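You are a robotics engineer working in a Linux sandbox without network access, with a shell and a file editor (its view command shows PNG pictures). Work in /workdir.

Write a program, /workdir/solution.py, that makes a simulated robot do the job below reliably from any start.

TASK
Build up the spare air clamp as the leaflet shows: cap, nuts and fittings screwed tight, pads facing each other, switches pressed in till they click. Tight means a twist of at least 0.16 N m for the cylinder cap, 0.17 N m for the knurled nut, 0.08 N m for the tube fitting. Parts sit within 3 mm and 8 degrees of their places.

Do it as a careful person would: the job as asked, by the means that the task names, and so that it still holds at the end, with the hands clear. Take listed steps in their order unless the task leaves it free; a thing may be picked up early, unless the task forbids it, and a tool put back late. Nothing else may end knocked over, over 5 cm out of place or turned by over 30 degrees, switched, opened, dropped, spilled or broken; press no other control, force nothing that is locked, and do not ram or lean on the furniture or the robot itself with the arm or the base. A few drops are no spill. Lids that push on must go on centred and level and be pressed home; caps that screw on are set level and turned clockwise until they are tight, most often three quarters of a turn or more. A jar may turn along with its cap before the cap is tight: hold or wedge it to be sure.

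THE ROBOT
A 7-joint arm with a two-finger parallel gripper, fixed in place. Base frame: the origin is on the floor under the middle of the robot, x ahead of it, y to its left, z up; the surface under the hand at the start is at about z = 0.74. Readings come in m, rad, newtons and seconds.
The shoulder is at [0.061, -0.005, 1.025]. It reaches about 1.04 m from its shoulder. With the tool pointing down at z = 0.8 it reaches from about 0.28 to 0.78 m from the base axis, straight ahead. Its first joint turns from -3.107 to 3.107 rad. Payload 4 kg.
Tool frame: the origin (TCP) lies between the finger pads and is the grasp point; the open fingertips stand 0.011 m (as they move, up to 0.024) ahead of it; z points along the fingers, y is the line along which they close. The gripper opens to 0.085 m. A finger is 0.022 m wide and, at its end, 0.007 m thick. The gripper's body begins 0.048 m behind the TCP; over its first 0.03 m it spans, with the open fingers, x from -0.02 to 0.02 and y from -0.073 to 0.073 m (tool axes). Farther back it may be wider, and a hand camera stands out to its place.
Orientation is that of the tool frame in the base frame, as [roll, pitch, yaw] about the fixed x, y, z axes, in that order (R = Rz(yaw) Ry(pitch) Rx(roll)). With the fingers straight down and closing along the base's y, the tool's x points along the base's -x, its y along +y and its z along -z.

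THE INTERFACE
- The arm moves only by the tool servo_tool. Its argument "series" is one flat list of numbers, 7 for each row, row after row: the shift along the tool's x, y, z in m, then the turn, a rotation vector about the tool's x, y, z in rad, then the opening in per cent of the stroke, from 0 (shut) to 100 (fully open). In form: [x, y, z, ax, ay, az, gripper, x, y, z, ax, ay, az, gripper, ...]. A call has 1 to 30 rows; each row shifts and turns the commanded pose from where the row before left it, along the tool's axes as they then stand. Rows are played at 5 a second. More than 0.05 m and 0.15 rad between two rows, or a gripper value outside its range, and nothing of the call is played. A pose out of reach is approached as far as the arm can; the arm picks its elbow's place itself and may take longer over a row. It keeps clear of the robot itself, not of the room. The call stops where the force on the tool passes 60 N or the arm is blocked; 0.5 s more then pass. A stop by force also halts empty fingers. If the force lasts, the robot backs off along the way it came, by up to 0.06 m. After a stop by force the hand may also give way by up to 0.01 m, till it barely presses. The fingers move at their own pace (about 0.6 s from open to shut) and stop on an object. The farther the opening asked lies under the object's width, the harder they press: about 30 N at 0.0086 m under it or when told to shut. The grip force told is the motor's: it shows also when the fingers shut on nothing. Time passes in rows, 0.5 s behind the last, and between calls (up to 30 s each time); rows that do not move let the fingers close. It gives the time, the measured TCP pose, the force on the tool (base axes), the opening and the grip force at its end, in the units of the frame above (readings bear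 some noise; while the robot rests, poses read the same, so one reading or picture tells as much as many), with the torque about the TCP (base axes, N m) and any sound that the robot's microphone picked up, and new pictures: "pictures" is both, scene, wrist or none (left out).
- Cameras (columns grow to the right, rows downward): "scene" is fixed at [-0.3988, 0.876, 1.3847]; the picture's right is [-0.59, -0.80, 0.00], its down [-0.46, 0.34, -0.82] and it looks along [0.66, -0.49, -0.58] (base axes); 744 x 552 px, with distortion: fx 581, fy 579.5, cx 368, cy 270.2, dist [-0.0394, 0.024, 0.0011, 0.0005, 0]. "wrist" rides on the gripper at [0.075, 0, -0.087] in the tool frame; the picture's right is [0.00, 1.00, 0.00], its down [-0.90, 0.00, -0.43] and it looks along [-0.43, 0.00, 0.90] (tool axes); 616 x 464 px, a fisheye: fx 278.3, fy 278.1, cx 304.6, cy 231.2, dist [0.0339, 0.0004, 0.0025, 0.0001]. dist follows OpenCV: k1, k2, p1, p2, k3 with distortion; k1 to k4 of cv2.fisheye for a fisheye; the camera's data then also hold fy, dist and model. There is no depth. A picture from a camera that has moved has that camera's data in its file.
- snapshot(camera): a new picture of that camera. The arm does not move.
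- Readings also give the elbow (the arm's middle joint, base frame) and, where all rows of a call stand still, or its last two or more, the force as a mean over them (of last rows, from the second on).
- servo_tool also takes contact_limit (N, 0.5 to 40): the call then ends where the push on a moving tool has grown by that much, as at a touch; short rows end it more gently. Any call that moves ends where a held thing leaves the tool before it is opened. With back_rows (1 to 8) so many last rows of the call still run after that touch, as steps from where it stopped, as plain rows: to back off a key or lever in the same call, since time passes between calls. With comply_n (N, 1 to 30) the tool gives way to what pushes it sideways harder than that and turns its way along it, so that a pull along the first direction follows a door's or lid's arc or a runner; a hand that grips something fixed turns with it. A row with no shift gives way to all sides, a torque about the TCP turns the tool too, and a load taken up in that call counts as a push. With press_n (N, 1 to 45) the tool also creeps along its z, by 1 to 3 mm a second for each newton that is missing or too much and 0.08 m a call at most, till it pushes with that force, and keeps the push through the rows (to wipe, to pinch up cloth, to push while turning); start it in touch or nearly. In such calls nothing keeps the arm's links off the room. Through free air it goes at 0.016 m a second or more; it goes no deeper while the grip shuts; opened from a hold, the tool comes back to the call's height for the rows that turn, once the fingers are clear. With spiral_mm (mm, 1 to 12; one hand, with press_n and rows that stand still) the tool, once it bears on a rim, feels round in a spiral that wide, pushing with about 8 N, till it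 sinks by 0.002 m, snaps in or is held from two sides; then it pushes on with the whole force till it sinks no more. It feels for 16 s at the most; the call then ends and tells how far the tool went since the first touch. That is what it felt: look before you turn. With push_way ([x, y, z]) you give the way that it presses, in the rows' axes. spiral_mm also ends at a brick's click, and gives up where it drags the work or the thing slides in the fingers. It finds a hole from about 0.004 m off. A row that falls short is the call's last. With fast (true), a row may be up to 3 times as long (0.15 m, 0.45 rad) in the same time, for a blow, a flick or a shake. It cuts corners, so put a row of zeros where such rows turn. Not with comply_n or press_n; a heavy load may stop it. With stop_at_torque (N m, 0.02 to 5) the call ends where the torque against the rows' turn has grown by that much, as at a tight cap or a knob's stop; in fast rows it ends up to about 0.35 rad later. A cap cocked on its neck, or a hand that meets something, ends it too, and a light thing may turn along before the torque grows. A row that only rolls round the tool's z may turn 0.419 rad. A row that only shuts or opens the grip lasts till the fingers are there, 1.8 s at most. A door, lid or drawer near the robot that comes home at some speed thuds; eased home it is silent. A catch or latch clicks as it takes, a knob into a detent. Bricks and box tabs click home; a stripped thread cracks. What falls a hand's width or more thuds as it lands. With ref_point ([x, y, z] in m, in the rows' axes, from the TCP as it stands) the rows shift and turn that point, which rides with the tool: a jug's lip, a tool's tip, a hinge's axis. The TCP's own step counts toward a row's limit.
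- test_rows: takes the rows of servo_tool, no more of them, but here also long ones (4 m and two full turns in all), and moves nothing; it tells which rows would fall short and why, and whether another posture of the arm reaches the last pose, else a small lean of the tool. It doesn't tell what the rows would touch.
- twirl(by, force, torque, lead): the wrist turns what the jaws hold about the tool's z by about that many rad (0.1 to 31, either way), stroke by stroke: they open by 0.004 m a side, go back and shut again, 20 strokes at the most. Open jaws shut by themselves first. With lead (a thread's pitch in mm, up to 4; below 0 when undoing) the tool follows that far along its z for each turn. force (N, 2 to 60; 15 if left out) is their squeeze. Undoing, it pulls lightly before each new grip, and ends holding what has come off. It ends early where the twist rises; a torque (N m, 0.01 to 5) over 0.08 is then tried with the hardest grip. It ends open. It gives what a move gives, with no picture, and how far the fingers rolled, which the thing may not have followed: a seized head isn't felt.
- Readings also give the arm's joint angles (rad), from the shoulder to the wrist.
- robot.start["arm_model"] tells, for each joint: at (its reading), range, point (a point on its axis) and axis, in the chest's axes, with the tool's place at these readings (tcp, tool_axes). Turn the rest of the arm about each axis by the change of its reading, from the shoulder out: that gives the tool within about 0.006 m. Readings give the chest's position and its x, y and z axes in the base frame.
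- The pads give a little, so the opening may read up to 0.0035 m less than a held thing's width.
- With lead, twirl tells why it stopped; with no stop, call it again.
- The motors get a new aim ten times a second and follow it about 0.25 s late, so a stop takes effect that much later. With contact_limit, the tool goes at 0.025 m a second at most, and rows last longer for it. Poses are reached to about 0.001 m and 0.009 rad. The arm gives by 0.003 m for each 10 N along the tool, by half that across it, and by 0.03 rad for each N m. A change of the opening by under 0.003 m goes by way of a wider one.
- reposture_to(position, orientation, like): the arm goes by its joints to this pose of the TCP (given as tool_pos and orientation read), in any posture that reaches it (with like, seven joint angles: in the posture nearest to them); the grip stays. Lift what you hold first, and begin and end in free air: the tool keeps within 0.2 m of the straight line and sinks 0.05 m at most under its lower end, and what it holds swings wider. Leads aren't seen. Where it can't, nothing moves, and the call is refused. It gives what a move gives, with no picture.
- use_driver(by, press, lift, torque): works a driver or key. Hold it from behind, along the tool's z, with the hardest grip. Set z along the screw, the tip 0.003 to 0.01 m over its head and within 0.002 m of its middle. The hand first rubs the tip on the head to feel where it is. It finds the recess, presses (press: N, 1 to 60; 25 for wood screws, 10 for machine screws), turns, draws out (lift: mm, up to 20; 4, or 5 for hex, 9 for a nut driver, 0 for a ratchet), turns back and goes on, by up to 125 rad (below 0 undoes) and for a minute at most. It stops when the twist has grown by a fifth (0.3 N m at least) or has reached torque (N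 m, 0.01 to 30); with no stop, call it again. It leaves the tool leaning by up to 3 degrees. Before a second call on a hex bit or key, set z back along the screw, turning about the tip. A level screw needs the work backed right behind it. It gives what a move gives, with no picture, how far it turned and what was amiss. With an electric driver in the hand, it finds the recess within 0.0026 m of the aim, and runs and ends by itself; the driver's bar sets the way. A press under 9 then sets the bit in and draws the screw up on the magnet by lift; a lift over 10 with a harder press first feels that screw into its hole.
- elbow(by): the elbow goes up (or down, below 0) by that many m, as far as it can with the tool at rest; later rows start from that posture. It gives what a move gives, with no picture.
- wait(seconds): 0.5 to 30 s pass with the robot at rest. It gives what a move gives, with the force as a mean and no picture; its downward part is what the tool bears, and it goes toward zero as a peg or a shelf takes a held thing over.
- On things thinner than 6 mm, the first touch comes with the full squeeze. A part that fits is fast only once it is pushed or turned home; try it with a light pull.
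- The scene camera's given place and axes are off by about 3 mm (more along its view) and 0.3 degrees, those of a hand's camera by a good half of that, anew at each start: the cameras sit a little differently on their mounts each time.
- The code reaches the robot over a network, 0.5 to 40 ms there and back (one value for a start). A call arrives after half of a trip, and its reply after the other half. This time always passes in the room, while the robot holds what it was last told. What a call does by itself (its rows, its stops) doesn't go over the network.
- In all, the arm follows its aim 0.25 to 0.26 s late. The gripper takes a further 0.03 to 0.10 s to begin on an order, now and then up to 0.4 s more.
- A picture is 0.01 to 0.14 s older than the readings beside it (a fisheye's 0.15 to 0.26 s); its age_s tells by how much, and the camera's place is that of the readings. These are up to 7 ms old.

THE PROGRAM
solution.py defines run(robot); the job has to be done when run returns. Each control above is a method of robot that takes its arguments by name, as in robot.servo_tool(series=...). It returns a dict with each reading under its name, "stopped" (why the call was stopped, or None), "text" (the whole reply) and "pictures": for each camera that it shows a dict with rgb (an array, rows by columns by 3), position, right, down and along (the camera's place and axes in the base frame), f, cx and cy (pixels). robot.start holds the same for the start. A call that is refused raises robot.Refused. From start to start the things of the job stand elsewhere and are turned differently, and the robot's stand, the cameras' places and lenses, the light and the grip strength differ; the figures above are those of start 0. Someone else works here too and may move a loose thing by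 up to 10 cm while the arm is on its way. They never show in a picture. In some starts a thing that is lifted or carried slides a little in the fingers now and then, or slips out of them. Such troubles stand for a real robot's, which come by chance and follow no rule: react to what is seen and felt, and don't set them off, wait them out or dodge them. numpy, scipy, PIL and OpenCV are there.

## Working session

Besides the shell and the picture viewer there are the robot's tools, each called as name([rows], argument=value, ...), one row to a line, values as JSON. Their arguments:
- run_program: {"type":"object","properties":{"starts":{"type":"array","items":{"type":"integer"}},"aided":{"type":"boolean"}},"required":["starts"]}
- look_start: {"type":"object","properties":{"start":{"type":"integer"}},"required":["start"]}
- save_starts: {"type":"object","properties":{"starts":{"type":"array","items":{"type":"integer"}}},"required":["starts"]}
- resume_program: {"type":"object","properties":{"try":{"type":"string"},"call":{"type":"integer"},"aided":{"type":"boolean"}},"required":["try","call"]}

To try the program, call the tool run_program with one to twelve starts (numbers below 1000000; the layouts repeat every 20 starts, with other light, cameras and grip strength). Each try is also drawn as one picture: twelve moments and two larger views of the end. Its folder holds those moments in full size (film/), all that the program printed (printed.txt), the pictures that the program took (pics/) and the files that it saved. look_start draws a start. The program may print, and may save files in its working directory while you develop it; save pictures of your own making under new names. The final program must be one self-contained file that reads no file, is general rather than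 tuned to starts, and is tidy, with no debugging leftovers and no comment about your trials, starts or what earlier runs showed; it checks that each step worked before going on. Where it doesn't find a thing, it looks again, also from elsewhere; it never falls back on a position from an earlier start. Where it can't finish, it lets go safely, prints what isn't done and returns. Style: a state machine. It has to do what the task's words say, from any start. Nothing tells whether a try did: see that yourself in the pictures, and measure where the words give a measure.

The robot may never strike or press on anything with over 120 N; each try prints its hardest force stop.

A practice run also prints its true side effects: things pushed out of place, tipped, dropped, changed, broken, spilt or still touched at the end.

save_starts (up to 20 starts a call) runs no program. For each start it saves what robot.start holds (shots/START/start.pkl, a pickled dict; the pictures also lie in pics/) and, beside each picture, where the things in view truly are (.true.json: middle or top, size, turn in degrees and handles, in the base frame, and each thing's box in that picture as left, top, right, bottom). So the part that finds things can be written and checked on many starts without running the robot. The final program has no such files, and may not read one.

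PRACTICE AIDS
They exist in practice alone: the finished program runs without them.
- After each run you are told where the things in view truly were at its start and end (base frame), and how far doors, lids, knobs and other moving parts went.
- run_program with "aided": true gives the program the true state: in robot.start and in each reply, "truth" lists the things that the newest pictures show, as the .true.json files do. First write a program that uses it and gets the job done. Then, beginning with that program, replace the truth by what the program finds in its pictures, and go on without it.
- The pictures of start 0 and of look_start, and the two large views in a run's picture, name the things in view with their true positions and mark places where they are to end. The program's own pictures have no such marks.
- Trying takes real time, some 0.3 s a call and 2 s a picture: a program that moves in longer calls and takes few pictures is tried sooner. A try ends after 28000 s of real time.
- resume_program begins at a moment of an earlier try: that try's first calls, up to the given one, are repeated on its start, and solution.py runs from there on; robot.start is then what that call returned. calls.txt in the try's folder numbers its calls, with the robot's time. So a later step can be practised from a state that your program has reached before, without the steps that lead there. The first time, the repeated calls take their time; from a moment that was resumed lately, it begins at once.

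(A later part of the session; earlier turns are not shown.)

View /workdir/v/a.png

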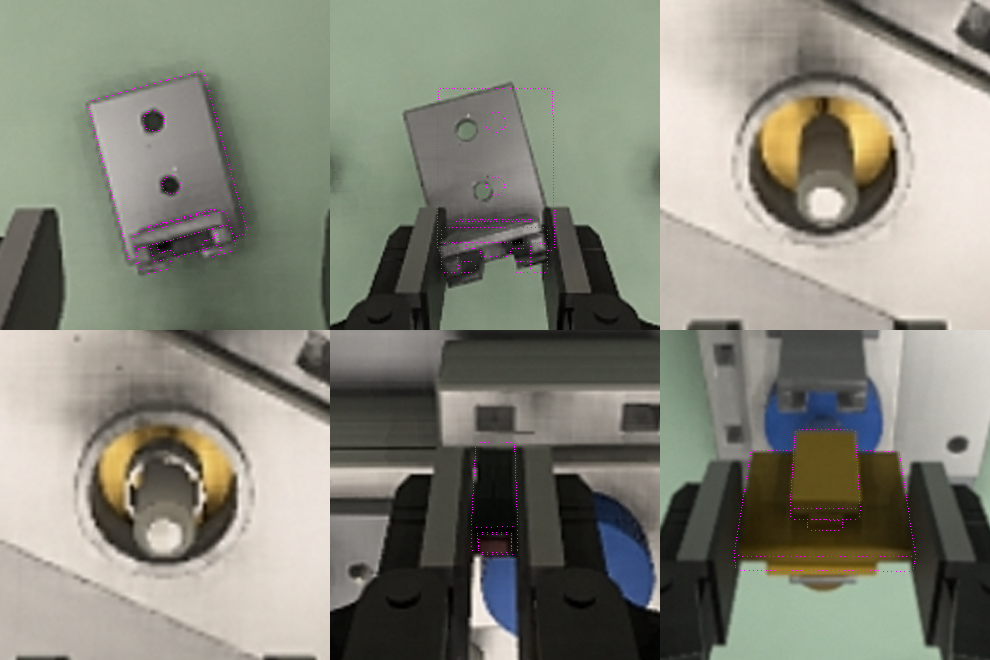

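```bash
cd /workdir && ls && wc -l src/* && cat mk.sh sum.sh && cat src/p0_core.py src/p1_things.py
```

```text
dev
mk.sh
pics
runs
shots
show.sh
solution.py
src
start0
sum.sh
v
  207 src/p0_core.py
  162 src/p1_things.py
  192 src/p2_view.py
  280 src/p3_find.py
  178 src/p4_arm.py
  223 src/p5_bench.py
  337 src/p6_job.py
 1579 total
#!/bin/bash
cd /workdir; if [ "$1" = final ]; then cat src/p*.py > solution.py; else cat src/p*.py dev/h.py $1 > solution.py; fi; python3 -c "import ast;ast.parse(open('/workdir/solution.py').read())"
#!/bin/bash
# compact summary of a run: ./sum.sh 020_start19
for d in /workdir/runs/${1}*; do echo "== $(basename $d)"; grep -v '^$' $d/printed.txt | python3 -c "
import sys,re
line=''; 
for l in sys.stdin:
    l=l.rstrip()
    if l.startswith('CHOOSE'): print(line); line=l[7:]+':'
    elif l.startswith('  LOAD'): line+=' L'+re.sub(r' +',' ',l.split('shift')[1]).replace('pitch ','p').replace('score ','s')
    elif l.startswith('  SEAT'): line+=' S'+re.sub(r' +',' ',l.split(' at')[1]).replace('yaw ','y').replace('score ','s')
    elif l.startswith('  SEEN'): line+=' V'+(re.sub(r' +',' ',l.split('moved')[1]).replace('score ','s') if 'moved' in l else 'NOT')
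    elif l.startswith('INSERT'): n=0
    elif l.startswith(('SURVEY','SET_DOWN','RECOVER','GIVE')): line+=' '+l.split()[0]
    elif not l.startswith(' ') and not l.split()[0].isupper(): line+=' <<'+l+'>>'
    elif 'heard' in l: line+=' '+l[l.index('heard'):][:40]
print(line)
"; done
"""Builds up the spare air clamp: finds the parts with the cameras and fits them in the leaflet's order."""
from copy import copy
from dataclasses import dataclass, replace
from enum import Enum, auto
from functools import lru_cache
from itertools import islice, product

import cv2
import numpy as np
from scipy.spatial.transform import Rotation

cv2.setNumThreads(1)
MM = 1e-3
DEG = np.pi / 180
AHEAD, LEFT, UP = np.eye(3)
TABLE = 0.74


# ---------------------------------------------------------------- poses

def turn(vector):
    return cv2.Rodrigues(np.asarray(vector, float))[0]


def turn_of(matrix):
    return Rotation.from_matrix(matrix).as_rotvec()


def swing(a, b):
    """The shortest turn that takes direction a to direction b."""
    axis = np.cross(a, b)
    sine = np.linalg.norm(axis)
    return (axis / sine if sine > 1e-9 else LEFT) * np.arctan2(sine, np.dot(a, b))


def pose(position=(0, 0, 0), axes=None):
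    T = np.eye(4)
    T[:3, 3] = position
    if axes is not None:
        T[:3, :3] = axes
    return T


def flat(x, y, z, yaw=0.0):
    return pose((x, y, z), turn(UP * yaw))


def inverse(T):
    return pose(-T[:3, :3].T @ T[:3, 3], T[:3, :3].T)


def apply(T, points):
    return np.asarray(points, float) @ T[:3, :3].T + T[:3, 3]


def shifted(T, by):
    return pose(T[:3, 3] + by, T[:3, :3])


def turned(T, vector, about):
    R = turn(vector)
    return pose(about + R @ (T[:3, 3] - about), R @ T[:3, :3])


def yaw_of(T):
    return np.arctan2(T[1, 0], T[0, 0])


def wrap(angle):
    return (angle + np.pi) % (2 * np.pi) - np.pi


def length(v):
    return np.linalg.norm(v, axis=-1)


def unit(v):
    return v / (length(v)[..., None] + 1e-12)


def ramp(value, low, high):
    """-1 up to low, 1 from high on."""
    return np.clip(2 * (value - low) / (high - low) - 1, -1, 1)


# ---------------------------------------------------------------- shapes

class Shape:
    """A rigid thing made of boxes and upright rods, given in mm.

    boxes: (x0, x1, y0, y1, z0, z1, edge radius, colour); rods: (x, y, radius, z0, z1, colour);
    rings (x, y, radius, z, facing) and frames (x0, x1, y0, y1, z, facing) are the rims of holes.
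    """

    def __init__(self, boxes=(), rods=(), rings=(), frames=(), step=1.5):
        self.boxes = np.array([b[:6] for b in boxes], float).reshape(-1, 3, 2) * MM
        self.rods = np.array([r[:5] for r in rods], float).reshape(-1, 5) * MM
        self.boxes.sort(axis=2)
        self.colours = [solid[-1] for solid in (*boxes, *rods)]
        self.step = step * MM
        curves, hulls = [], []
        for box, (*_, bevel, _) in zip(self.boxes, boxes):
            corners = np.stack(np.meshgrid(*box, indexing='ij'), -1).reshape(8, 3)
            hulls.append(corners)
            for a, b in [(corners[i], corners[i | bit]) for i in range(8) for bit in (1, 2, 4) if not i & bit]:
                curves.append(self.line(a, b, outward=np.sign(a - box.mean(1)) * (a == b), bevel=bevel * MM))
        for x, y, radius, z0, z1 in self.rods:
            curves += [self.circle(x, y, radius, z) for z in (z0, z1)]
            hulls.append(np.vstack([self.circle(x, y, radius, z, count=20)[:, :3] for z in (z0, z1)]))
        for *size, facing in rings:
            curves.append(self.circle(*np.array(size) * MM, facing))
        for *size, facing in frames:
            x0, x1, y0, y1, z = np.array(size) * MM
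            corners = np.array([(x0, y0, z), (x1, y0, z), (x1, y1, z), (x0, y1, z)])
            curves += [self.line(corners[i - 1], corners[i], facing) for i in range(4)]
        self.curves = np.vstack(curves)
        self.corners = np.vstack(hulls)
        self.owners = np.concatenate([np.full(len(hull), i) for i, hull in enumerate(hulls)])
        self.centres = np.array([hull.mean(0) for hull in hulls])
        self.wires = np.vstack([self.corners, self.curves[::max(1, round(3 / step)), :3]])
        self.middle = (self.corners.min(0) + self.corners.max(0)) / 2
        self.radius = length(self.corners - self.middle).max()

    def line(self, a, b, facing=0, outward=(0, 0, 0), bevel=0.0):
        """Rows of point, tangent, outward way, edge radius and facing along a straight edge."""
        count = max(1, int(length(b - a) / self.step))
        at = (np.arange(count)[:, None] + 1.0) / (count + 1)
        return np.hstack([a + at * (b - a), np.tile([*unit(b - a), *outward, bevel, facing], (count, 1))])

    def circle(self, x, y, radius, z, facing=0, count=None):
        count = count or max(16, int(2 * np.pi * radius / self.step))
        angle = np.arange(count) * 2 * np.pi / count
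        c, s, o = np.cos(angle), np.sin(angle), np.zeros(count)
        return np.stack([x + radius * c, y + radius * s, z + o, -s, c, o, o, o, o, o, facing + o], 1)

    def outline(self, eye):
        """Points on the edges as seen from eye, their tangents, and how far each can be relied on (0 if hidden)."""
        curves = [self.curves]
        for x, y, radius, z0, z1 in self.rods:
            dx, dy = eye[0] - x, eye[1] - y
            spread = np.arccos(min(1.0, radius / max(np.hypot(dx, dy), 1e-6)))
            for angle in np.arctan2(dy, dx) + np.array([-spread, spread]):
                foot = np.array([x + radius * np.cos(angle), y + radius * np.sin(angle), z0])
                curves.append(self.line(foot, foot + UP * (z1 - z0)))
        points, tangents, outward, bevel, facing = np.hsplit(np.vstack(curves), (3, 6, 9, 10))
        rays = unit(eye - points)
        seen = (facing[:, 0] == 0) | (facing[:, 0] * rays[:, 2] > 0.3)
        seen &= (np.abs((rays * tangents).sum(1)) < 0.95) & ~self.hides(points, eye)
        crease = ((outward * rays) > 0).sum(1, keepdims=True) == 2
        across = unit(np.cross(tangents, rays))
        bulge = np.where(crease, unit(outward), across * np.sign((across * outward).sum(1, keepdims=True)))
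        trust = np.where(crease, 1 / (1 + (bevel / (0.6 * MM)) ** 2), 1)[:, 0] * np.where(facing[:, 0], 2, 1)
        return points + bevel * (bulge - outward), tangents, seen * trust

    def hides(self, points, eye, grow=-0.04 * MM):
        """Which of the points lie behind the shape as seen from eye."""
        way = eye - points + 1e-9
        hidden = np.zeros(len(points), bool)
        for box in self.boxes:
            a, b = (box[:, 0] - grow - points) / way, (box[:, 1] + grow - points) / way
            hidden |= np.maximum(np.minimum(a, b).max(1), 0) < np.minimum(np.maximum(a, b).min(1), 1)
        for x, y, radius, z0, z1 in self.rods:
            off = points[:, :2] - (x, y)
            square = (way[:, :2] ** 2).sum(1)
            mid = -(off * way[:, :2]).sum(1) / square
            half = np.sqrt(np.maximum(mid ** 2 - ((off ** 2).sum(1) - (radius + grow) ** 2) / square, 0))
            a, b = (z0 - grow - points[:, 2]) / way[:, 2], (z1 + grow - points[:, 2]) / way[:, 2]
            enter = np.maximum(np.maximum(np.minimum(a, b), mid - half), 0)
            hidden |= enter < np.minimum(np.minimum(np.maximum(a, b), mid + half), 1)
        return hidden

    def distance(self, points, limit):
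        """The least distance of the points from the shape, up to limit."""
        low, high = self.corners.min(0) - limit, self.corners.max(0) + limit
        points = points[((points > low) & (points < high)).all(1)]
        if len(points) == 0:
            return limit
        gaps = [np.maximum(box[:, 0] - points, points - box[:, 1]) for box in self.boxes]
        gaps += [np.stack([np.hypot(points[:, 0] - x, points[:, 1] - y) - radius,
                           np.maximum(z0 - points[:, 2], points[:, 2] - z1)], 1) for x, y, radius, z0, z1 in self.rods]
        return min(limit, *(length(np.maximum(gap, 0)).min() for gap in gaps))


@dataclass(eq=False)
class Body:
    """A shape at a pose."""
    shape: Shape
    pose: np.ndarray

    @property
    def middle(self):
        return apply(self.pose, self.shape.middle)

    @property
    def bottom(self):
        return apply(self.pose, self.shape.corners)[:, 2].min()

    def gap(self, others, limit=15 * MM):
        """The least distance to the other bodies, up to limit."""
        for other in others:
            if length(self.middle - other.middle) < self.shape.radius + other.shape.radius + limit:
                T = inverse(self.pose) @ other.pose
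                limit = self.shape.distance(apply(T, other.shape.wires), limit)
                limit = other.shape.distance(apply(inverse(T), self.shape.wires), max(limit, 1e-6))
        return limit


# ---------------------------------------------------------------- the things of the job

SIDES = (1, -1)
POSE_DOWN = np.diag([-1.0, 1.0, -1.0])


def fingertip(width):
    """How far the fingertips stand ahead of the TCP at this opening."""
    return np.interp(width / MM, (0, 26, 40, 51, 70, 85), (23.9, 23.7, 22.5, 20.8, 16.3, 10.9)) * MM


@lru_cache(None)
def hand_shape(width_mm):
    half, tip = width_mm / 2, fingertip(width_mm * MM) / MM
    boxes = [(-21, 21, -63 - half / 3.5, 63 + half / 3.5, -110, -48, 0, ''),
             (-20, 20, -49 - half * 0.62, 49 + half * 0.62, -48, tip - 55, 0, ''),
             (62, 100, -16, 16, -128, -77, 0, ''), (25, 78, -54, 54, -185, -125, 0, ''),
             (-62, -30, -22, 22, -130, -85, 0, '')]
    for s in SIDES:
        boxes += [(-11, 11, s * half, s * (half + 7.5), tip - 38, tip, 0, ''),
                  (-11, 11, s * (half + 7.5), s * (half + 15), tip - 38, tip - 6, 0, ''),
                  (-19.5, 19.5, s * half, s * (half + 16), tip - 56, tip - 38, 0, ''),
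                  (-14, 14, s * (half + 15), s * (half + 35), tip - 56, tip - 36, 0, '')]
    rods = [(0, 0, 42, z - 55, z, '') for z in range(-80, -330, -55)]
    return Shape(boxes, rods, step=6)


def hand(tool, width):
    return Body(hand_shape(round(width / MM)), tool)


@dataclass
class Grip:
    """A way to hold a part: the point between the pads, the best way for the tool's y, and the width there.

    edges tells where on the pads the point may lie: 0 is their middle, 1 and -1 are their corners.
    """
    point: tuple
    axis: np.ndarray
    width: float
    edges: tuple = (0, 1, -1)

    def __post_init__(self):
        self.point, self.width = np.array(self.point) * MM, self.width * MM


@dataclass
class Thread:
    turns: float
    lead: float
    tight: float


@dataclass(eq=False)
class Kind:
    """A sort of thing. Lengths are in mm.

    rests: the directions that can face down on the table, the proper one first.
    grips: the first is the one to fit it with. spins: in how many turns about its upright axis it looks the same.
    seats: (x, y, yaw) of its places on the clamp. Its foot first meets the clamp at the height rim,
    slides down to home, give or take slack, and ends at seated. push is the force for sliding it in.
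    """
    name: str
    colour: str
    shape: Shape
    rests: tuple = (-UP,)
    grips: tuple = ()
    spins: int = 1
    seats: tuple = ()
    rim: float = 0
    home: float = 0
    slack: float = 0
    seated: float = 0
    push: float = 8
    thread: Thread = None

    @property
    def round(self):
        return self.spins > 2

    def resting(self, down, x=0.0, y=0.0, yaw=0.0):
        """Its pose with this direction on the table and its middle over (x, y)."""
        T = pose(axes=turn(UP * yaw) @ turn(swing(down, -UP)))
        middle = apply(T, self.shape.middle)
        return shifted(T, (x - middle[0], y - middle[1], TABLE - Body(self.shape, T).bottom))


CLAMP = Kind('clamp body', 'grey', Shape(
    boxes=[(-81, 54.5, -104, 104, 0, 8, 1, 'grey'), (-30, 30, -91.2, 91.2, 8, 48, 1, 'grey'),
           (-75.3, -30, -50.8, 50.8, 8, 30, 1, 'grey'), (30, 48, -34, 34, 8, 40, 1, 'grey')],
    rods=[(0, 0, 19.1, 48, 56, 'grey')] + [(0, s * 78, 2.85, 48, 70, 'grey') for s in SIDES]
    + [(0, s * 56, 2.4, 48, 59, 'grey') for s in SIDES],
    rings=[(0, 0, 16, 56, 1)] + [(-62.2, s * 32, 5, 30, 1) for s in SIDES],
    frames=[(34.8, 42.8, s * 14, s * 24, 40, 1) for s in SIDES], step=2))
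RACK = Kind('switch rack', 'white', Shape(boxes=[(-14, 14, -80, 80, 0, 12, 0.5, 'white')], step=2), spins=2)
RACK_FLOOR = 3 * MM
LEAFLET = Shape(boxes=[(0, 150, -218, 218, 0, 332, 0, 'white')], step=8)
LEAFLET_LEAN = 36 * DEG

PISTON = Kind(
    'piston', 'brass', Shape(rods=[(0, 0, 15.5, 0, 14, 'brass'), (0, 0, 6, 14, 50, 'steel')], step=1),
    rests=(-UP, AHEAD, unit(AHEAD + 0.264 * UP)), grips=(Grip((0, 0, 40), LEFT, 12), Grip((0, 0, 9), LEFT, 30.5)),
    spins=24, seats=((0, 0, 0),), rim=56, home=26, slack=8, seated=26)
SPRING = Kind(
    'spring', 'wire', Shape(rods=[(0, 0, 8.8, 0, 15, 'wire')], rings=[(0, 0, 7.1, 15, 1)], step=1),
    rests=(-UP, AHEAD), grips=(Grip((0, 0, 11), LEFT, 17.5),),
    spins=24, seats=((0, 0, 0),), rim=76, home=55, slack=5, seated=40, push=4)
CAP = Kind(
    'cylinder cap', 'blue', Shape(rods=[(0, 0, 23, 0, 14, 'blue')], rings=[(0, 0, 6.55, 14, 1), (0, 0, 19.3, 0, -1)], step=1),
    rests=(-UP, UP, AHEAD), grips=(Grip((0, 0, 10), LEFT, 45.5),),
    spins=24, seats=((0, 0, 0),), rim=68, home=52.5, slack=2, seated=48, push=10, thread=Thread(3, 1.5, 0.16))
JAW = Kind(
    'jaw', 'grey', Shape(boxes=[(-28, 28, -20, 20, 0, 8, 0.5, 'grey'), (-28.3, -17.3, -13, 13, 8, 22, 0.4, 'grey'),
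                        (-21.2, -17.3, -13, 13, 22, 54, 0.4, 'grey')]
                 + [(-28.3, -21.2, s * 8.85, s * 13, 22, 54, 0.3, 'grey') for s in SIDES]
                 + [(-28.3, -25.7, s * 4.6, s * 8.85, 22, 54, 0.3, 'grey') for s in SIDES],
                 rings=[(x, 0, r, z, facing) for x, r in ((16, 3.5), (-6, 3)) for z, facing in ((8, 1), (0, -1))],
                 step=1),
    rests=(-UP, LEFT, -LEFT, -AHEAD, unit(AHEAD + UP)),
    grips=(Grip((-22.8, 0, 40), -LEFT, 26), Grip((-22.8, 0, 40), AHEAD, 11)),
    seats=((0, 62, 90), (0, -62, -90)), rim=70, home=48, slack=5, seated=48, push=4)
NUT = Kind(
    'knurled nut', 'brass', Shape(rods=[(0, 0, 11.9, 0, 14, 'brass')], rings=[(0, 0, 3.2, 14, 1), (0, 0, 3.2, 0, -1)], step=1),
    rests=(-UP, AHEAD), grips=(Grip((0, 0, 10), LEFT, 23.5),),
    spins=24, seats=((0, 78, 0), (0, -78, 0)), rim=70, home=62, slack=3, seated=56, push=6, thread=Thread(6, 1.0, 0.17))
PAD = Kind(
    'grip pad', 'brass', Shape(boxes=[(1, 6, -20, 20, 0, 38, 0.3, 'brass'), (-2.35, 1, -4, 4, 0, 30, 0.1, 'brass'),
                             (-6, -2.35, -7.8, 7.8, 0, 30, 0.2, 'brass')], step=1),
    rests=(-UP, AHEAD, -AHEAD, LEFT, -LEFT, UP),
    grips=(Grip((3.5, 0, 26), LEFT, 40), Grip((0, 0, 22), AHEAD, 12)),
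    seats=((0, 34.4, -90), (0, -34.4, 90)), rim=102, home=70, slack=6, seated=70)
FITTING = Kind(
    'tube fitting', 'blue', Shape(rods=[(0, 0, 4.5, 0, 7, 'brass'), (0, 0, 8.2, 7, 24.3, 'steel'),
                                (0, 0, 7.2, 24.3, 30, 'blue')], rings=[(0, 0, 3, 30, 1)], step=1),
    rests=(-UP, AHEAD, UP), grips=(Grip((0, 0, 18), LEFT, 16.8),),
    spins=24, seats=((-62.2, 32, 0), (-62.2, -32, 0)), rim=30, home=26, slack=1.8, seated=23, push=6, thread=Thread(3, 1.0, 0.08))
SWITCH = Kind(
    'reed switch', 'black', Shape(boxes=[(-3.4, 3.4, -4.45, 4.45, 0, 32.2, 0.2, 'black'),
                                (-2.15, 2.15, -3.2, 3.2, 32.2, 33, 0, 'red')], step=1),
    rests=(-UP, AHEAD, LEFT), grips=(Grip((0, 0, 28.5), -LEFT, 9, (-1,)), Grip((0, 0, 24), AHEAD, 7)),
    spins=2, seats=((38.8, 19, 0), (38.8, -19, 0)), rim=40, home=26, slack=1, seated=26)
PARTS = (PISTON, SPRING, CAP, JAW, NUT, PAD, FITTING, SWITCH)


@dataclass(eq=False)
class Thing(Body):
    kind: Kind = None
    score: float = 0.0

    @classmethod
    def of(cls, kind, T, score=0.0):
        return cls(kind.shape, T, kind, score)

    @property
    def down(self):
        return -self.pose[2, :3]

    @property
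    def upright(self):
        return self.pose[2, 2] > 0.99
```

```bash
cd /workdir && cat src/p2_view.py src/p3_find.py
```

```text
# ---------------------------------------------------------------- pictures

def place_of(picture):
    axes = np.stack([picture['right'], picture['down'], picture['along']], 1)
    return pose(picture['position'], Rotation.from_matrix(axes).as_matrix())


class View:
    """A picture with its camera's pose (place). The hand, if it is in the picture, is left out."""

    def __init__(self, picture, place, own_hand=None):
        self.rgb = np.asarray(picture['rgb'], np.float32)
        self.place = place
        self.focal = np.array([picture['f'], picture.get('fy', picture['f'])])
        self.centre = np.array([picture['cx'], picture['cy']])
        self.dist = np.asarray(picture.get('dist', np.zeros(5)), float)
        self.fisheye = picture.get('model') == 'fisheye'
        self.usable = np.zeros(self.rgb.shape[:2], np.uint8)
        self.usable[3:-3, 3:-3] = 1
        if self.fisheye:
            rows, columns = np.indices(self.usable.shape)
            self.usable[np.hypot(columns - self.centre[0], rows - self.centre[1]) > 1.08 * self.focal[0]] = 0
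        if own_hand:
            self.leave_out(own_hand)

    @property
    def eye(self):
        return self.place[:3, 3]

    def corrected(self, mount):
        view = copy(self)
        view.place = self.place @ mount
        return view

    def leave_out(self, body):
        """Marks the pixels that the boxes of the body cover."""
        covered = np.zeros_like(self.usable)
        for box in body.shape.boxes:
            points = np.stack(np.meshgrid(*np.linspace(box[:, 0], box[:, 1], 4).T), -1).reshape(-1, 3)
            local = apply(inverse(self.place) @ body.pose, points)
            if local[:, 2].min() > 0 and box[0, 0] < 0 < box[0, 1]:
                cv2.fillConvexPoly(covered, cv2.convexHull(np.round(self.lens(local)).astype(np.int32)), 1)
        self.usable[cv2.dilate(covered, np.ones((3, 3), np.uint8)) > 0] = 0

    def lens(self, local):
        x, y, z = local[..., 0], local[..., 1], local[..., 2]
        k = self.dist
        if self.fisheye:
            r = np.hypot(x, y) + 1e-12
            t = np.arctan2(r, z)
            t2 = t * t
            scale = t * (1 + t2 * (k[0] + t2 * (k[1] + t2 * (k[2] + t2 * k[3])))) / r
            return np.stack([x * scale, y * scale], -1) * self.focal + self.centre
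        z = np.maximum(z, 1e-3)
        x, y = np.clip(x / z, -2, 2), np.clip(y / z, -2, 2)
        r2 = np.minimum(x * x + y * y, 2.0)
        scale = 1 + r2 * (k[0] + r2 * (k[1] + r2 * k[4]))
        return np.stack([x * scale + 2 * k[2] * x * y + k[3] * (r2 + 2 * x * x),
                         y * scale + 2 * k[3] * x * y + k[2] * (r2 + 2 * y * y)], -1) * self.focal + self.centre

    def project(self, points):
        return self.lens((points - self.eye) @ self.place[:3, :3])

    def sample(self, image, pixels):
        pixels = pixels.astype(np.float32)
        return cv2.remap(image, pixels[..., 0], pixels[..., 1], cv2.INTER_LINEAR)

    def shows(self, points):
        return self.sample(self.usable, self.project(points)[None])[0] > 0

    def edges(self, pixels, normals, reach):
        """For each pixel, how far along its normal the nearest clear edge lies, and that edge's strength."""
        steps = np.arange(-np.ceil(reach * 2) - 3, np.ceil(reach * 2) + 4) / 2
        line = pixels[:, None] + steps[None, :, None] * normals[:, None]
        side = normals[:, None, ::-1] * (1, -1)
        profile = sum(self.sample(self.rgb, line + k * side) for k in (-0.9, 0, 0.9)) / 3
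        profile = (profile[:, :-2] + 2 * profile[:, 1:-1] + profile[:, 2:]) / 4
        slope = length(profile[:, 2:] - profile[:, :-2])
        before, here, after = slope[:, :-2], slope[:, 1:-1], slope[:, 2:]
        peak = (here >= before) & (here > after)
        best = np.argmax(peak * np.sqrt(here) * np.exp(-0.5 * (steps[3:-3] / (0.7 * reach)) ** 2), 1)
        before, here, after, peak = (a[np.arange(len(best)), best] for a in (before, here, after, peak))
        fine = 0.25 * (before - after) / np.minimum(before - 2 * here + after, -1e-6)
        return steps[3:-3][best] + np.clip(fine, -0.25, 0.25), here * peak

    def match(self, shape, T, reach, cover):
        """Pairs the shape's visible edges with the picture's: points, normals, places along these, weights."""
        if not self.shows(apply(T, shape.corners)).any():
            return None
        points, tangents, trust = shape.outline(apply(inverse(T), self.eye))
        world = apply(T, points)
        keep = (trust > 0) & self.shows(world)
        ray = unit(apply(T, shape.middle) - self.eye)
        for other in cover:
            if length(np.cross(other.middle - self.eye, ray)) < shape.radius + other.shape.radius:
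                back = inverse(other.pose)
                keep[keep] = ~other.shape.hides(apply(back, world[keep]), apply(back, self.eye))
        if keep.sum() < 8:
            return None
        pixels = self.project(world[keep])
        normals = unit(self.project(world[keep] + 1e-4 * tangents[keep] @ T[:3, :3].T) - pixels)[:, ::-1] * (1, -1)
        offset, strength = self.edges(pixels, normals, reach)
        weight = np.clip((strength - 3) / 12, 0, 1) * trust[keep]
        return points[keep], normals, (pixels * normals).sum(1) + offset, weight, trust[keep]


def adjust(views, shape, model, spread, reaches, cover=()):
    """Fits the numbers q of model(q) -> (pose of the shape, correction of the camera) to the edges in the views.

    spread tells how far each number is expected from 0, reaches how far edges are sought in each round, in pixels.
    Returns q and the share of the edges that were found.
    """
    spread = np.asarray(spread, float)
    q = np.zeros(len(spread))

    def misses(numbers, pairs):
        T, mount = model(numbers)
        return np.concatenate([places - (view.lens(apply(inverse(view.place @ mount) @ T, points)) * normals).sum(1)
                               for view, (points, normals, places, _, _) in pairs])

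    for reach in reaches:
        T, mount = model(q)
        pairs = [(view, view.corrected(mount).match(shape, T, reach, cover)) for view in views]
        pairs = [pair for pair in pairs if pair[1]]
        if not pairs:
            return q, 0.0
        miss = misses(q, pairs)
        slopes = np.stack([(miss - misses(q + nudge, pairs)) / 1e-5 for nudge in 1e-5 * np.eye(len(q))], 1)
        weight, trust = (np.concatenate([match[i] for _, match in pairs]) for i in (3, 4))
        change = np.zeros(len(q))
        for _ in range(4):
            w = weight / (1 + ((miss - slopes @ change) / (0.3 * reach)) ** 2) ** 2
            change = np.linalg.solve(slopes.T * w @ slopes + np.diag(spread ** -2.0),
                                     slopes.T @ (w * miss) - q / spread ** 2)
        q += change
    return q, float(weight @ (np.abs(miss - slopes @ change) < 0.7) / trust.sum())


def settle(views, thing, cover=(), reaches=(4, 3, 2, 1.5, 1.2)):
    """The thing, shifted and turned on its support to where its edges are seen, scored by the share found."""
    def model(q):
        return shifted(turned(thing.pose, UP * q[2], thing.middle), (q[0], q[1], 0)), pose()

    spin = 1e-6 if thing.kind.round and abs(thing.down[2]) > 0.99 else 0.1
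    q, share = adjust(views, thing.shape, model, (5 * MM, 5 * MM, spin), reaches, cover)
    return Thing.of(thing.kind, model(q)[0], share)


def polish(views, thing, cover):
    """Settles the thing anew from poses nearby, unless nearly all of its edges are found already."""
    nudges = [flat(*(2.5 * MM * way)) for way in (AHEAD, -AHEAD, LEFT, -LEFT)]
    starts = [nudge @ thing.pose for nudge in nudges]
    if not (thing.kind.round and thing.upright):
        starts += [turned(thing.pose, UP * s * 2.5 * MM / thing.shape.radius, thing.middle) for s in SIDES]
    for T in starts:
        if thing.score > 0.7:
            break
        thing = max(thing, settle(views, Thing.of(thing.kind, T), cover, (2.5, 2, 1.5, 1.2)), key=lambda fit: fit.score)
    return thing


def in_sight(view, thing, cover):
    """Whether most of the thing is in the picture and not hidden."""
    points = apply(thing.pose, thing.shape.corners)
    seen = view.shows(points)
    for other in cover:
        back = inverse(other.pose)
        seen &= ~other.shape.hides(apply(back, points), apply(back, view.eye))
    return seen.mean() > 0.7


def locate_load(view, tool, load, pivot, cover):
    """The held thing, in the tool's frame, as the view shows it. It may have slid or turned between the pads."""
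    def fit(start, spread, reaches):
        def model(q):
            return tool @ shifted(turned(start, LEFT * q[2], pivot), (q[0], 0, q[1])), pose()

        q, share = adjust([view], load.shape, model, spread, reaches, cover)
        return Thing.of(load.kind, inverse(tool) @ model(q)[0], share)

    return fit(load.pose, (1 * MM, 0.1 * MM, 0.005), (3, 2, 1.5, 1.2))


def locate_on_seat(view, thing, cover):
    """The thing, moved straight up or down to where its edges are seen."""
    def model(q):
        return shifted(thing.pose, q), pose()

    q, share = adjust([view], thing.shape, model, (0.1 * MM, 0.1 * MM, 5 * MM), (3, 2, 1.5, 1.2), cover)
    return Thing.of(thing.kind, model(q)[0], share)


# ---------------------------------------------------------------- finding things

NEUTRAL = np.array([0.13, 0.09], np.float32)
HUES = {'brass': (-76 * DEG, 0.38), 'blue': (126 * DEG, 0.26), 'red': (-4 * DEG, 0.3)}
SEEDS = (('white', 10, 12, 0.35), ('grey', 10, 15, 0.4), ('brass', 7, 15, 0.2), ('blue', 4, 22, 0.1),
         ('black', 4, 22, 0.2), ('wire', 5, 8, 0.25))  # colour, size and height of a patch in mm, least evidence
DULL = ('grey', 'white', 'black', 'steel', 'wire')


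def tint_of(rgb):
    log = np.log(rgb + 8)
    return log[..., (0, 2)] - log[..., 1:2]


def mat_tint(view):
    """The greenest of the tints that are common in the picture."""
    tints = tint_of(cv2.GaussianBlur(view.rgb, (0, 0), 1))[(view.usable > 0) & (view.rgb[..., 1] > 50)]
    counts = cv2.GaussianBlur(np.histogram2d(*tints.T, bins=100, range=[(-0.5, 0.5)] * 2)[0], (0, 0), 1.5)
    return ((min(peaks(counts, 7, 0.1 * counts.max()), key=sum)[::-1] + 0.5) / 100 - 0.5).astype(np.float32)


class Plan:
    """A view laid out on the table around a point, with maps from -1 to 1 of the evidence for each colour."""

    def __init__(self, view, centre, half, cell):
        self.view, self.cell = view, cell
        self.origin = np.asarray(centre[:2]) - half
        size = int(2 * half / cell)
        rows, columns = np.indices((size, size), np.float32)
        pixels = view.project(np.dstack([self.place(np.dstack([columns, rows])), np.full(rows.shape, TABLE)]))
        rgb = view.sample(view.rgb, pixels)
        self.known = view.sample(view.usable, pixels) > 0
        tint = tint_of(cv2.GaussianBlur(rgb, (0, 0), 0.6)) - mat_tint(view)
        light = np.log(rgb[..., 1] + 8)
        plain = ((length(tint) < 0.06) & self.known).astype(np.float32)
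        box, usual = (int(0.1 / cell),) * 2, (light * plain).sum() / (plain.sum() + 1e-6)
        light -= (cv2.blur(light * plain, box) + 0.01 * usual) / (cv2.blur(plain, box) + 0.01)
        hue = tint - NEUTRAL
        strength, angle = length(hue), np.arctan2(hue[..., 1], hue[..., 0])
        maps = {name: ramp(strength * (np.abs(wrap(angle - at)) < 0.6), 0.45 * full, full)
                for name, (at, full) in HUES.items()}
        dull = -np.maximum.reduce(list(maps.values()))
        glare = (light > 0.2) & (tint[..., 0] > 0.07)
        maps['brass'] = np.maximum(maps['brass'], glare - 1.0)
        pale = ramp(tint @ NEUTRAL / (NEUTRAL @ NEUTRAL), 0.25, 0.7)
        other = np.maximum(pale, ramp(-light, 0.35, 0.7))
        rough = np.sqrt(cv2.GaussianBlur((light - cv2.GaussianBlur(light, (0, 0), 1.5)) ** 2, (0, 0), 1.5))
        maps['grey'] = np.minimum(other, dull)
        maps['white'] = np.minimum(pale, ramp(light, -0.5, -0.05))
        maps['black'] = np.minimum(ramp(-light, 0.35, 0.8), dull)
        maps['steel'] = 0.4 * np.maximum(other, 0)
        filled = cv2.morphologyEx(maps['grey'], cv2.MORPH_CLOSE, np.ones((round(7 * MM / cell),) * 2))
        maps['wire'] = np.minimum(ramp(rough, 0.01, 0.04), np.maximum(filled, 0))
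        self.maps = {name: np.where(self.known, value, 0).astype(np.float32) for name, value in maps.items()}
        self.mat = self.known & (other < 0) & (dull > 0) & (length(tint) < 0.12)

    def place(self, cells):
        return self.origin + cells * self.cell

    def cells(self, points):
        """Where points in space show on the plan."""
        eye = self.view.eye
        stretch = (eye[2] - TABLE) / np.maximum(eye[2] - points[..., 2:], 5 * MM)
        return (eye[:2] + (points[..., :2] - eye[:2]) * stretch - self.origin) / self.cell

    def paint(self, body, size, corner=(0, 0), fine=1):
        """The body's solids, numbered from 1, on a piece of the plan that begins at the cell corner."""
        canvas = np.zeros(np.multiply(size, fine), np.uint8)
        points = apply(body.pose, body.shape.corners)
        outlines = np.round(8 * (fine * (self.cells(points) - corner) + fine // 2)).astype(np.int32)
        for i in np.argsort(-length(apply(body.pose, body.shape.centres) - self.view.eye)):
            cv2.fillConvexPoly(canvas, cv2.convexHull(outlines[body.shape.owners == i]), int(i + 1), shift=3)
        return canvas[fine // 2::fine, fine // 2::fine]

    def shadow(self, body, grow=0.0):
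        kernel = np.ones((2 * round(grow / self.cell) + 1,) * 2, np.uint8)
        return cv2.dilate(self.paint(body, self.known.shape), kernel) > 0

    def explain(self, body):
        """Takes the body's own colours out of the evidence; others may stand in front of it or behind."""
        near, under = np.nonzero(self.shadow(body, 2.5 * MM)), np.nonzero(self.shadow(body))
        for name, evidence in self.maps.items():
            evidence[under] = np.maximum(evidence[under], 0)
            if name in (*body.shape.colours, *DULL) and not (name == 'black' and body.shape is RACK.shape):
                evidence[near] = np.minimum(evidence[near], 0)

    def blot(self, region):
        self.known &= ~region
        for evidence in self.maps.values():
            evidence[region] = 0

    def confine(self, outline):
        """Leaves out what lies beyond the outline, but for the bright tops of things that stand at its edge."""
        inside, behind = np.zeros((2, *self.known.shape), np.uint8)
        for region, height, margin in ((inside, 0, 3), (behind, 30 * MM, 9)):
            corners = self.cells(np.column_stack([outline, np.full(len(outline), TABLE + height)]))
            region[:] = cv2.erode(cv2.fillConvexPoly(region, np.round(corners).astype(np.int32), 1), np.ones((margin,) * 2))
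        self.blot((inside | behind) == 0)
        for name in DULL:
            self.maps[name][inside == 0] = 0

    def hottest(self, colour, size, height, mask):
        """The strongest patch of the colour within the mask: its evidence, and its place if it is at that height."""
        evidence = np.maximum(self.maps[colour], 0) * mask
        _, heat, _, at = cv2.minMaxLoc(cv2.GaussianBlur(evidence, (0, 0), size / self.cell))
        ray = self.view.eye - (*self.place(np.array(at)), TABLE)
        return heat, self.view.eye - ray * (1 - height / ray[2])

    def support(self, body, slack):
        """The evidence for the body at each shift of up to slack cells, and how much there could be."""
        corners = self.cells(apply(body.pose, body.shape.corners))
        low, high = np.floor(corners.min(0)).astype(int) - 1, np.ceil(corners.max(0)).astype(int) + 2
        total = np.zeros((2 * slack + 1,) * 2, np.float32)
        window = np.s_[low[1] - slack:high[1] + slack, low[0] - slack:high[0] + slack]
        if (low < slack).any() or (high > len(self.known) - slack).any() or not self.known[window].any():
            return total, 0
        solids = self.paint(body, (high - low)[::-1], low, 3)
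        known = self.known[low[1]:high[1], low[0]:high[0]]
        most = 0
        for colour in set(body.shape.colours):
            stencil = np.array([0] + [own == colour for own in body.shape.colours], np.float32)[solids]
            total += cv2.matchTemplate(self.maps[colour][window], stencil, cv2.TM_CCORR)
            most += stencil[known].sum() * (0.3 if colour == 'steel' else 1)
        return total, most


def slide(plans, thing, slack):
    """The thing, shifted by up to slack to where the plans hold the most evidence for it, and scored by that."""
    cell = plans[0].cell
    slack = round(slack / cell)
    _, score, _, at = cv2.minMaxLoc(sum(plan.support(thing, slack)[0] for plan in plans))
    return Thing.of(thing.kind, shifted(thing.pose, (*(np.array(at) - slack) * cell, 0)), score)


def backing(plans, thing):
    """The evidence for the thing where it is, and the most that there could be, both in square mm."""
    supports = [plan.support(thing, 0) for plan in plans]
    area = (plans[0].cell / MM) ** 2
    return area * sum(total.item() for total, _ in supports), area * sum(most for _, most in supports)


def peaks(image, apart, least):
    """The (column, row) of the local maxima over least, the highest first."""
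    found = np.argwhere((image == cv2.dilate(image, np.ones((apart, apart)))) & (image > least))
    return found[np.argsort(-image[tuple(found.T)])][:, ::-1]


def find_clamp(view):
    """The clamp body, which is the large grey thing with the mat all round it, or None."""
    plan = Plan(view, (0, 0), 1.1, 4 * MM)
    grey, mat = plan.maps['grey'], plan.mat.astype(np.float32)
    island = cv2.blur(grey, (33, 33)) + 2 * cv2.blur(mat, (91, 91))
    island[cv2.blur(grey, (33, 33)) < 0.6] = 0
    found = []
    for spot in plan.place(peaks(island, 31, 1.2)[:3]):
        guesses = [slide([plan], Thing.of(CLAMP, CLAMP.resting(-UP, *spot, yaw)), 60 * MM)
                   for yaw in np.arange(0, 360, 10) * DEG]
        found += [settle([view], guess, reaches=(8, 6, 5, 4, 3, 2, 1.5))
                  for guess in sorted(guesses, key=lambda guess: -guess.score)[:8]]
    return max((clamp for clamp in found if clamp.score > 0.3), key=lambda clamp: clamp.score, default=None)


def calibrate(views, clamp):
    """The clamp's pose and the correction of the hand camera's place, both from the clamp's edges in the views."""
    def model(q):
        return clamp.pose @ flat(q[0], q[1], 0, q[2]), pose(q[3:6], turn(q[6:]))

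    guesses = [Thing.of(CLAMP, clamp.pose @ flat(x, y, 0)) for x, y in product(np.linspace(-10, 10, 5) * MM, repeat=2)]
    clamp = max((settle(views[-1:], guess, reaches=(4, 3, 2)) for guess in guesses), key=lambda found: found.score)
    spread = (10 * MM, 10 * MM, 0.05) + (2 * MM,) * 3 + (0.004,) * 3
    q, share = adjust(views, CLAMP.shape, model, spread, (8, 6, 5, 4, 3, 2, 1.5, 1.2, 1.2))
    T, mount = model(q)
    return Thing.of(CLAMP, T, share), mount


def find_leaflet(plans, clamp):
    """The leaflet, from the straight line at which the mat ends behind the clamp, or None."""
    mat = np.any([plan.mat for plan in plans], 0).astype(np.float32)
    ahead, aside = np.meshgrid(np.arange(60, 320, 2) * MM, np.arange(-440, 440, 4) * MM)
    best, leaflet = 0.5, None
    for yaw in np.arange(-12, 13) * DEG:
        frame = clamp.pose @ flat(0, 0, 0, yaw)
        cells = plans[0].cells(apply(frame, np.dstack([ahead, aside, 0 * ahead]))).astype(np.float32)
        strip = cv2.blur(cv2.remap(mat, cells, None, cv2.INTER_LINEAR), (3, 1))
        ends = cv2.blur(np.roll(strip, 2, 1) - np.roll(strip, -2, 1), (1, 105)) - ahead
        _, score, _, (column, row) = cv2.minMaxLoc(ends[:, :-4])
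        if score > best:
            foot = pose((ahead[row, column] - 2 * MM, aside[row, column], 0), turn(LEFT * LEAFLET_LEAN))
            best, leaflet = score, Body(LEAFLET, frame @ foot)
    return leaflet


def guesses_at(plans, kind, spot, floor, rests):
    """For each of these ways to rest, the most likely poses of the kind near the spot."""
    plans = sorted(plans, key=lambda plan: length(plan.view.eye[:2] - spot) - plan.view.shows(np.array([(*spot, TABLE)]))[0])[:2]
    guesses = []
    for down in rests:
        arc = 2 * np.pi / (kind.spins if abs(down[2]) > 0.99 else 1)
        tries = [slide(plans, Thing.of(kind, shifted(kind.resting(down, *spot, yaw), UP * floor)), 24 * MM)
                 for yaw in np.arange(0, arc, min(20 * DEG, 10 * MM / kind.shape.radius))]
        scores = np.array([guess.score for guess in tries])
        tops = (scores >= np.roll(scores, 1)) & (scores >= np.roll(scores, -1)) & (scores > 0.7 * scores.max())
        guesses += [slide(plans, tries[i], 0.7 * kind.shape.radius) for i in np.flatnonzero(tops & (scores > 0))]
    return guesses


def likeness(plans, thing):
    """The share of its outline that has the right colours, and the area of that in square mm."""
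    evidence, most = backing(plans, thing)
    return evidence / max(most, 0.3 * (thing.shape.radius / MM) ** 2), evidence


def identify(plans, kinds, spot, known):
    """What stands at the spot, or None. Other ways to rest are tried unless it is plainly upright."""
    racks = [body for body in known if body.shape is RACK.shape]
    floor = RACK_FLOOR * (SWITCH in kinds and Body(SWITCH.shape, flat(*spot, TABLE)).gap(racks) < 12 * MM)
    fits = []
    for ways in (np.s_[:1], np.s_[1:]):
        rated = [(guess, *likeness(plans, guess))
                 for kind in kinds for guess in guesses_at(plans, kind, spot, floor, kind.rests[ways])]
        most = max([area for _, _, area in rated] + [area for _, _, area in fits], default=0)
        settled = [settle([plan.view for plan in plans], guess, known)
                   for guess, share, area in rated if share > 0.15 and area > 0.6 * most]
        fits += [(fit, *likeness(plans, fit)) for fit in settled]
        best = max(fits, key=lambda fit: fit[0].score + 0.15 * fit[0].upright + 0.5 * fit[2] / most, default=None)
        if best and best[0].score > 0.6 and best[1] > 0.5:
            break
    if best is None or best[1] < 0.15:
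        return None
    thing = polish([plan.view for plan in plans], best[0], known)
    return thing if thing.score > 0.3 else None


def find_things(plans, wanted, known):
    """Things of the wanted kinds among the known bodies, each kind as often as it is listed at the most."""
    found, cell = [], plans[0].cell
    for colour, size, height, least in SEEDS:
        kinds = [kind for kind in (RACK, *PARTS) if kind.colour == colour]
        fresh = [np.ones(plan.known.shape, np.uint8) for plan in plans]
        for _ in range(14):
            sure = [thing.kind for thing in found if thing.score > 0.55]
            if all(sure.count(kind) >= wanted.count(kind) for kind in kinds):
                break
            heat, seed = max((plan.hottest(colour, size * MM, height * MM, mask) for plan, mask in zip(plans, fresh)),
                             key=lambda spot: spot[0])
            if heat < least:
                break
            for plan, mask in zip(plans, fresh):
                cv2.circle(mask, np.round(plan.cells(seed)).astype(int).tolist(), round((size + 8) * MM / cell), 0, -1)
            thing = identify(plans, kinds, seed[:2], [*known, *found])
            if thing:
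                found.append(thing)
                for plan in plans:
                    plan.explain(thing)
    found.sort(key=lambda thing: -thing.score)
    return [thing for kind in dict.fromkeys(wanted)
            for thing in [thing for thing in found if thing.kind is kind][:wanted.count(kind)]]


def lay_out(views, centre, half, cell, mat, leaflet, known):
    """Plans of the views with all left out that lies off the mat, on the leaflet or on a known body."""
    plans = [Plan(view, centre, half, cell) for view in views]
    for plan in plans:
        plan.confine(mat)
        if leaflet:
            plan.blot(plan.shadow(leaflet, 3 * MM))
        for body in known:
            plan.explain(body)
    return plans


def mat_outline(plans, clamp, wide):
    """The corners of the green mat that the things stand on, as far as it lies within wide of the clamp's sides."""
    mat = cv2.morphologyEx(np.any([plan.mat for plan in plans], 0).astype(np.uint8), cv2.MORPH_OPEN, np.ones((5, 5)))
    contours, _ = cv2.findContours(mat, cv2.RETR_EXTERNAL, cv2.CHAIN_APPROX_SIMPLE)
    outline = plans[0].place(cv2.convexHull(max(contours, key=cv2.contourArea))[:, 0])
    band = apply(clamp.pose, [(-1, -wide, 0), (1, -wide, 0), (1, wide, 0), (-1, wide, 0)])[:, :2]
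    return cv2.intersectConvexConvex(np.float32(outline / MM), np.float32(band / MM))[1][:, 0] * MM
```

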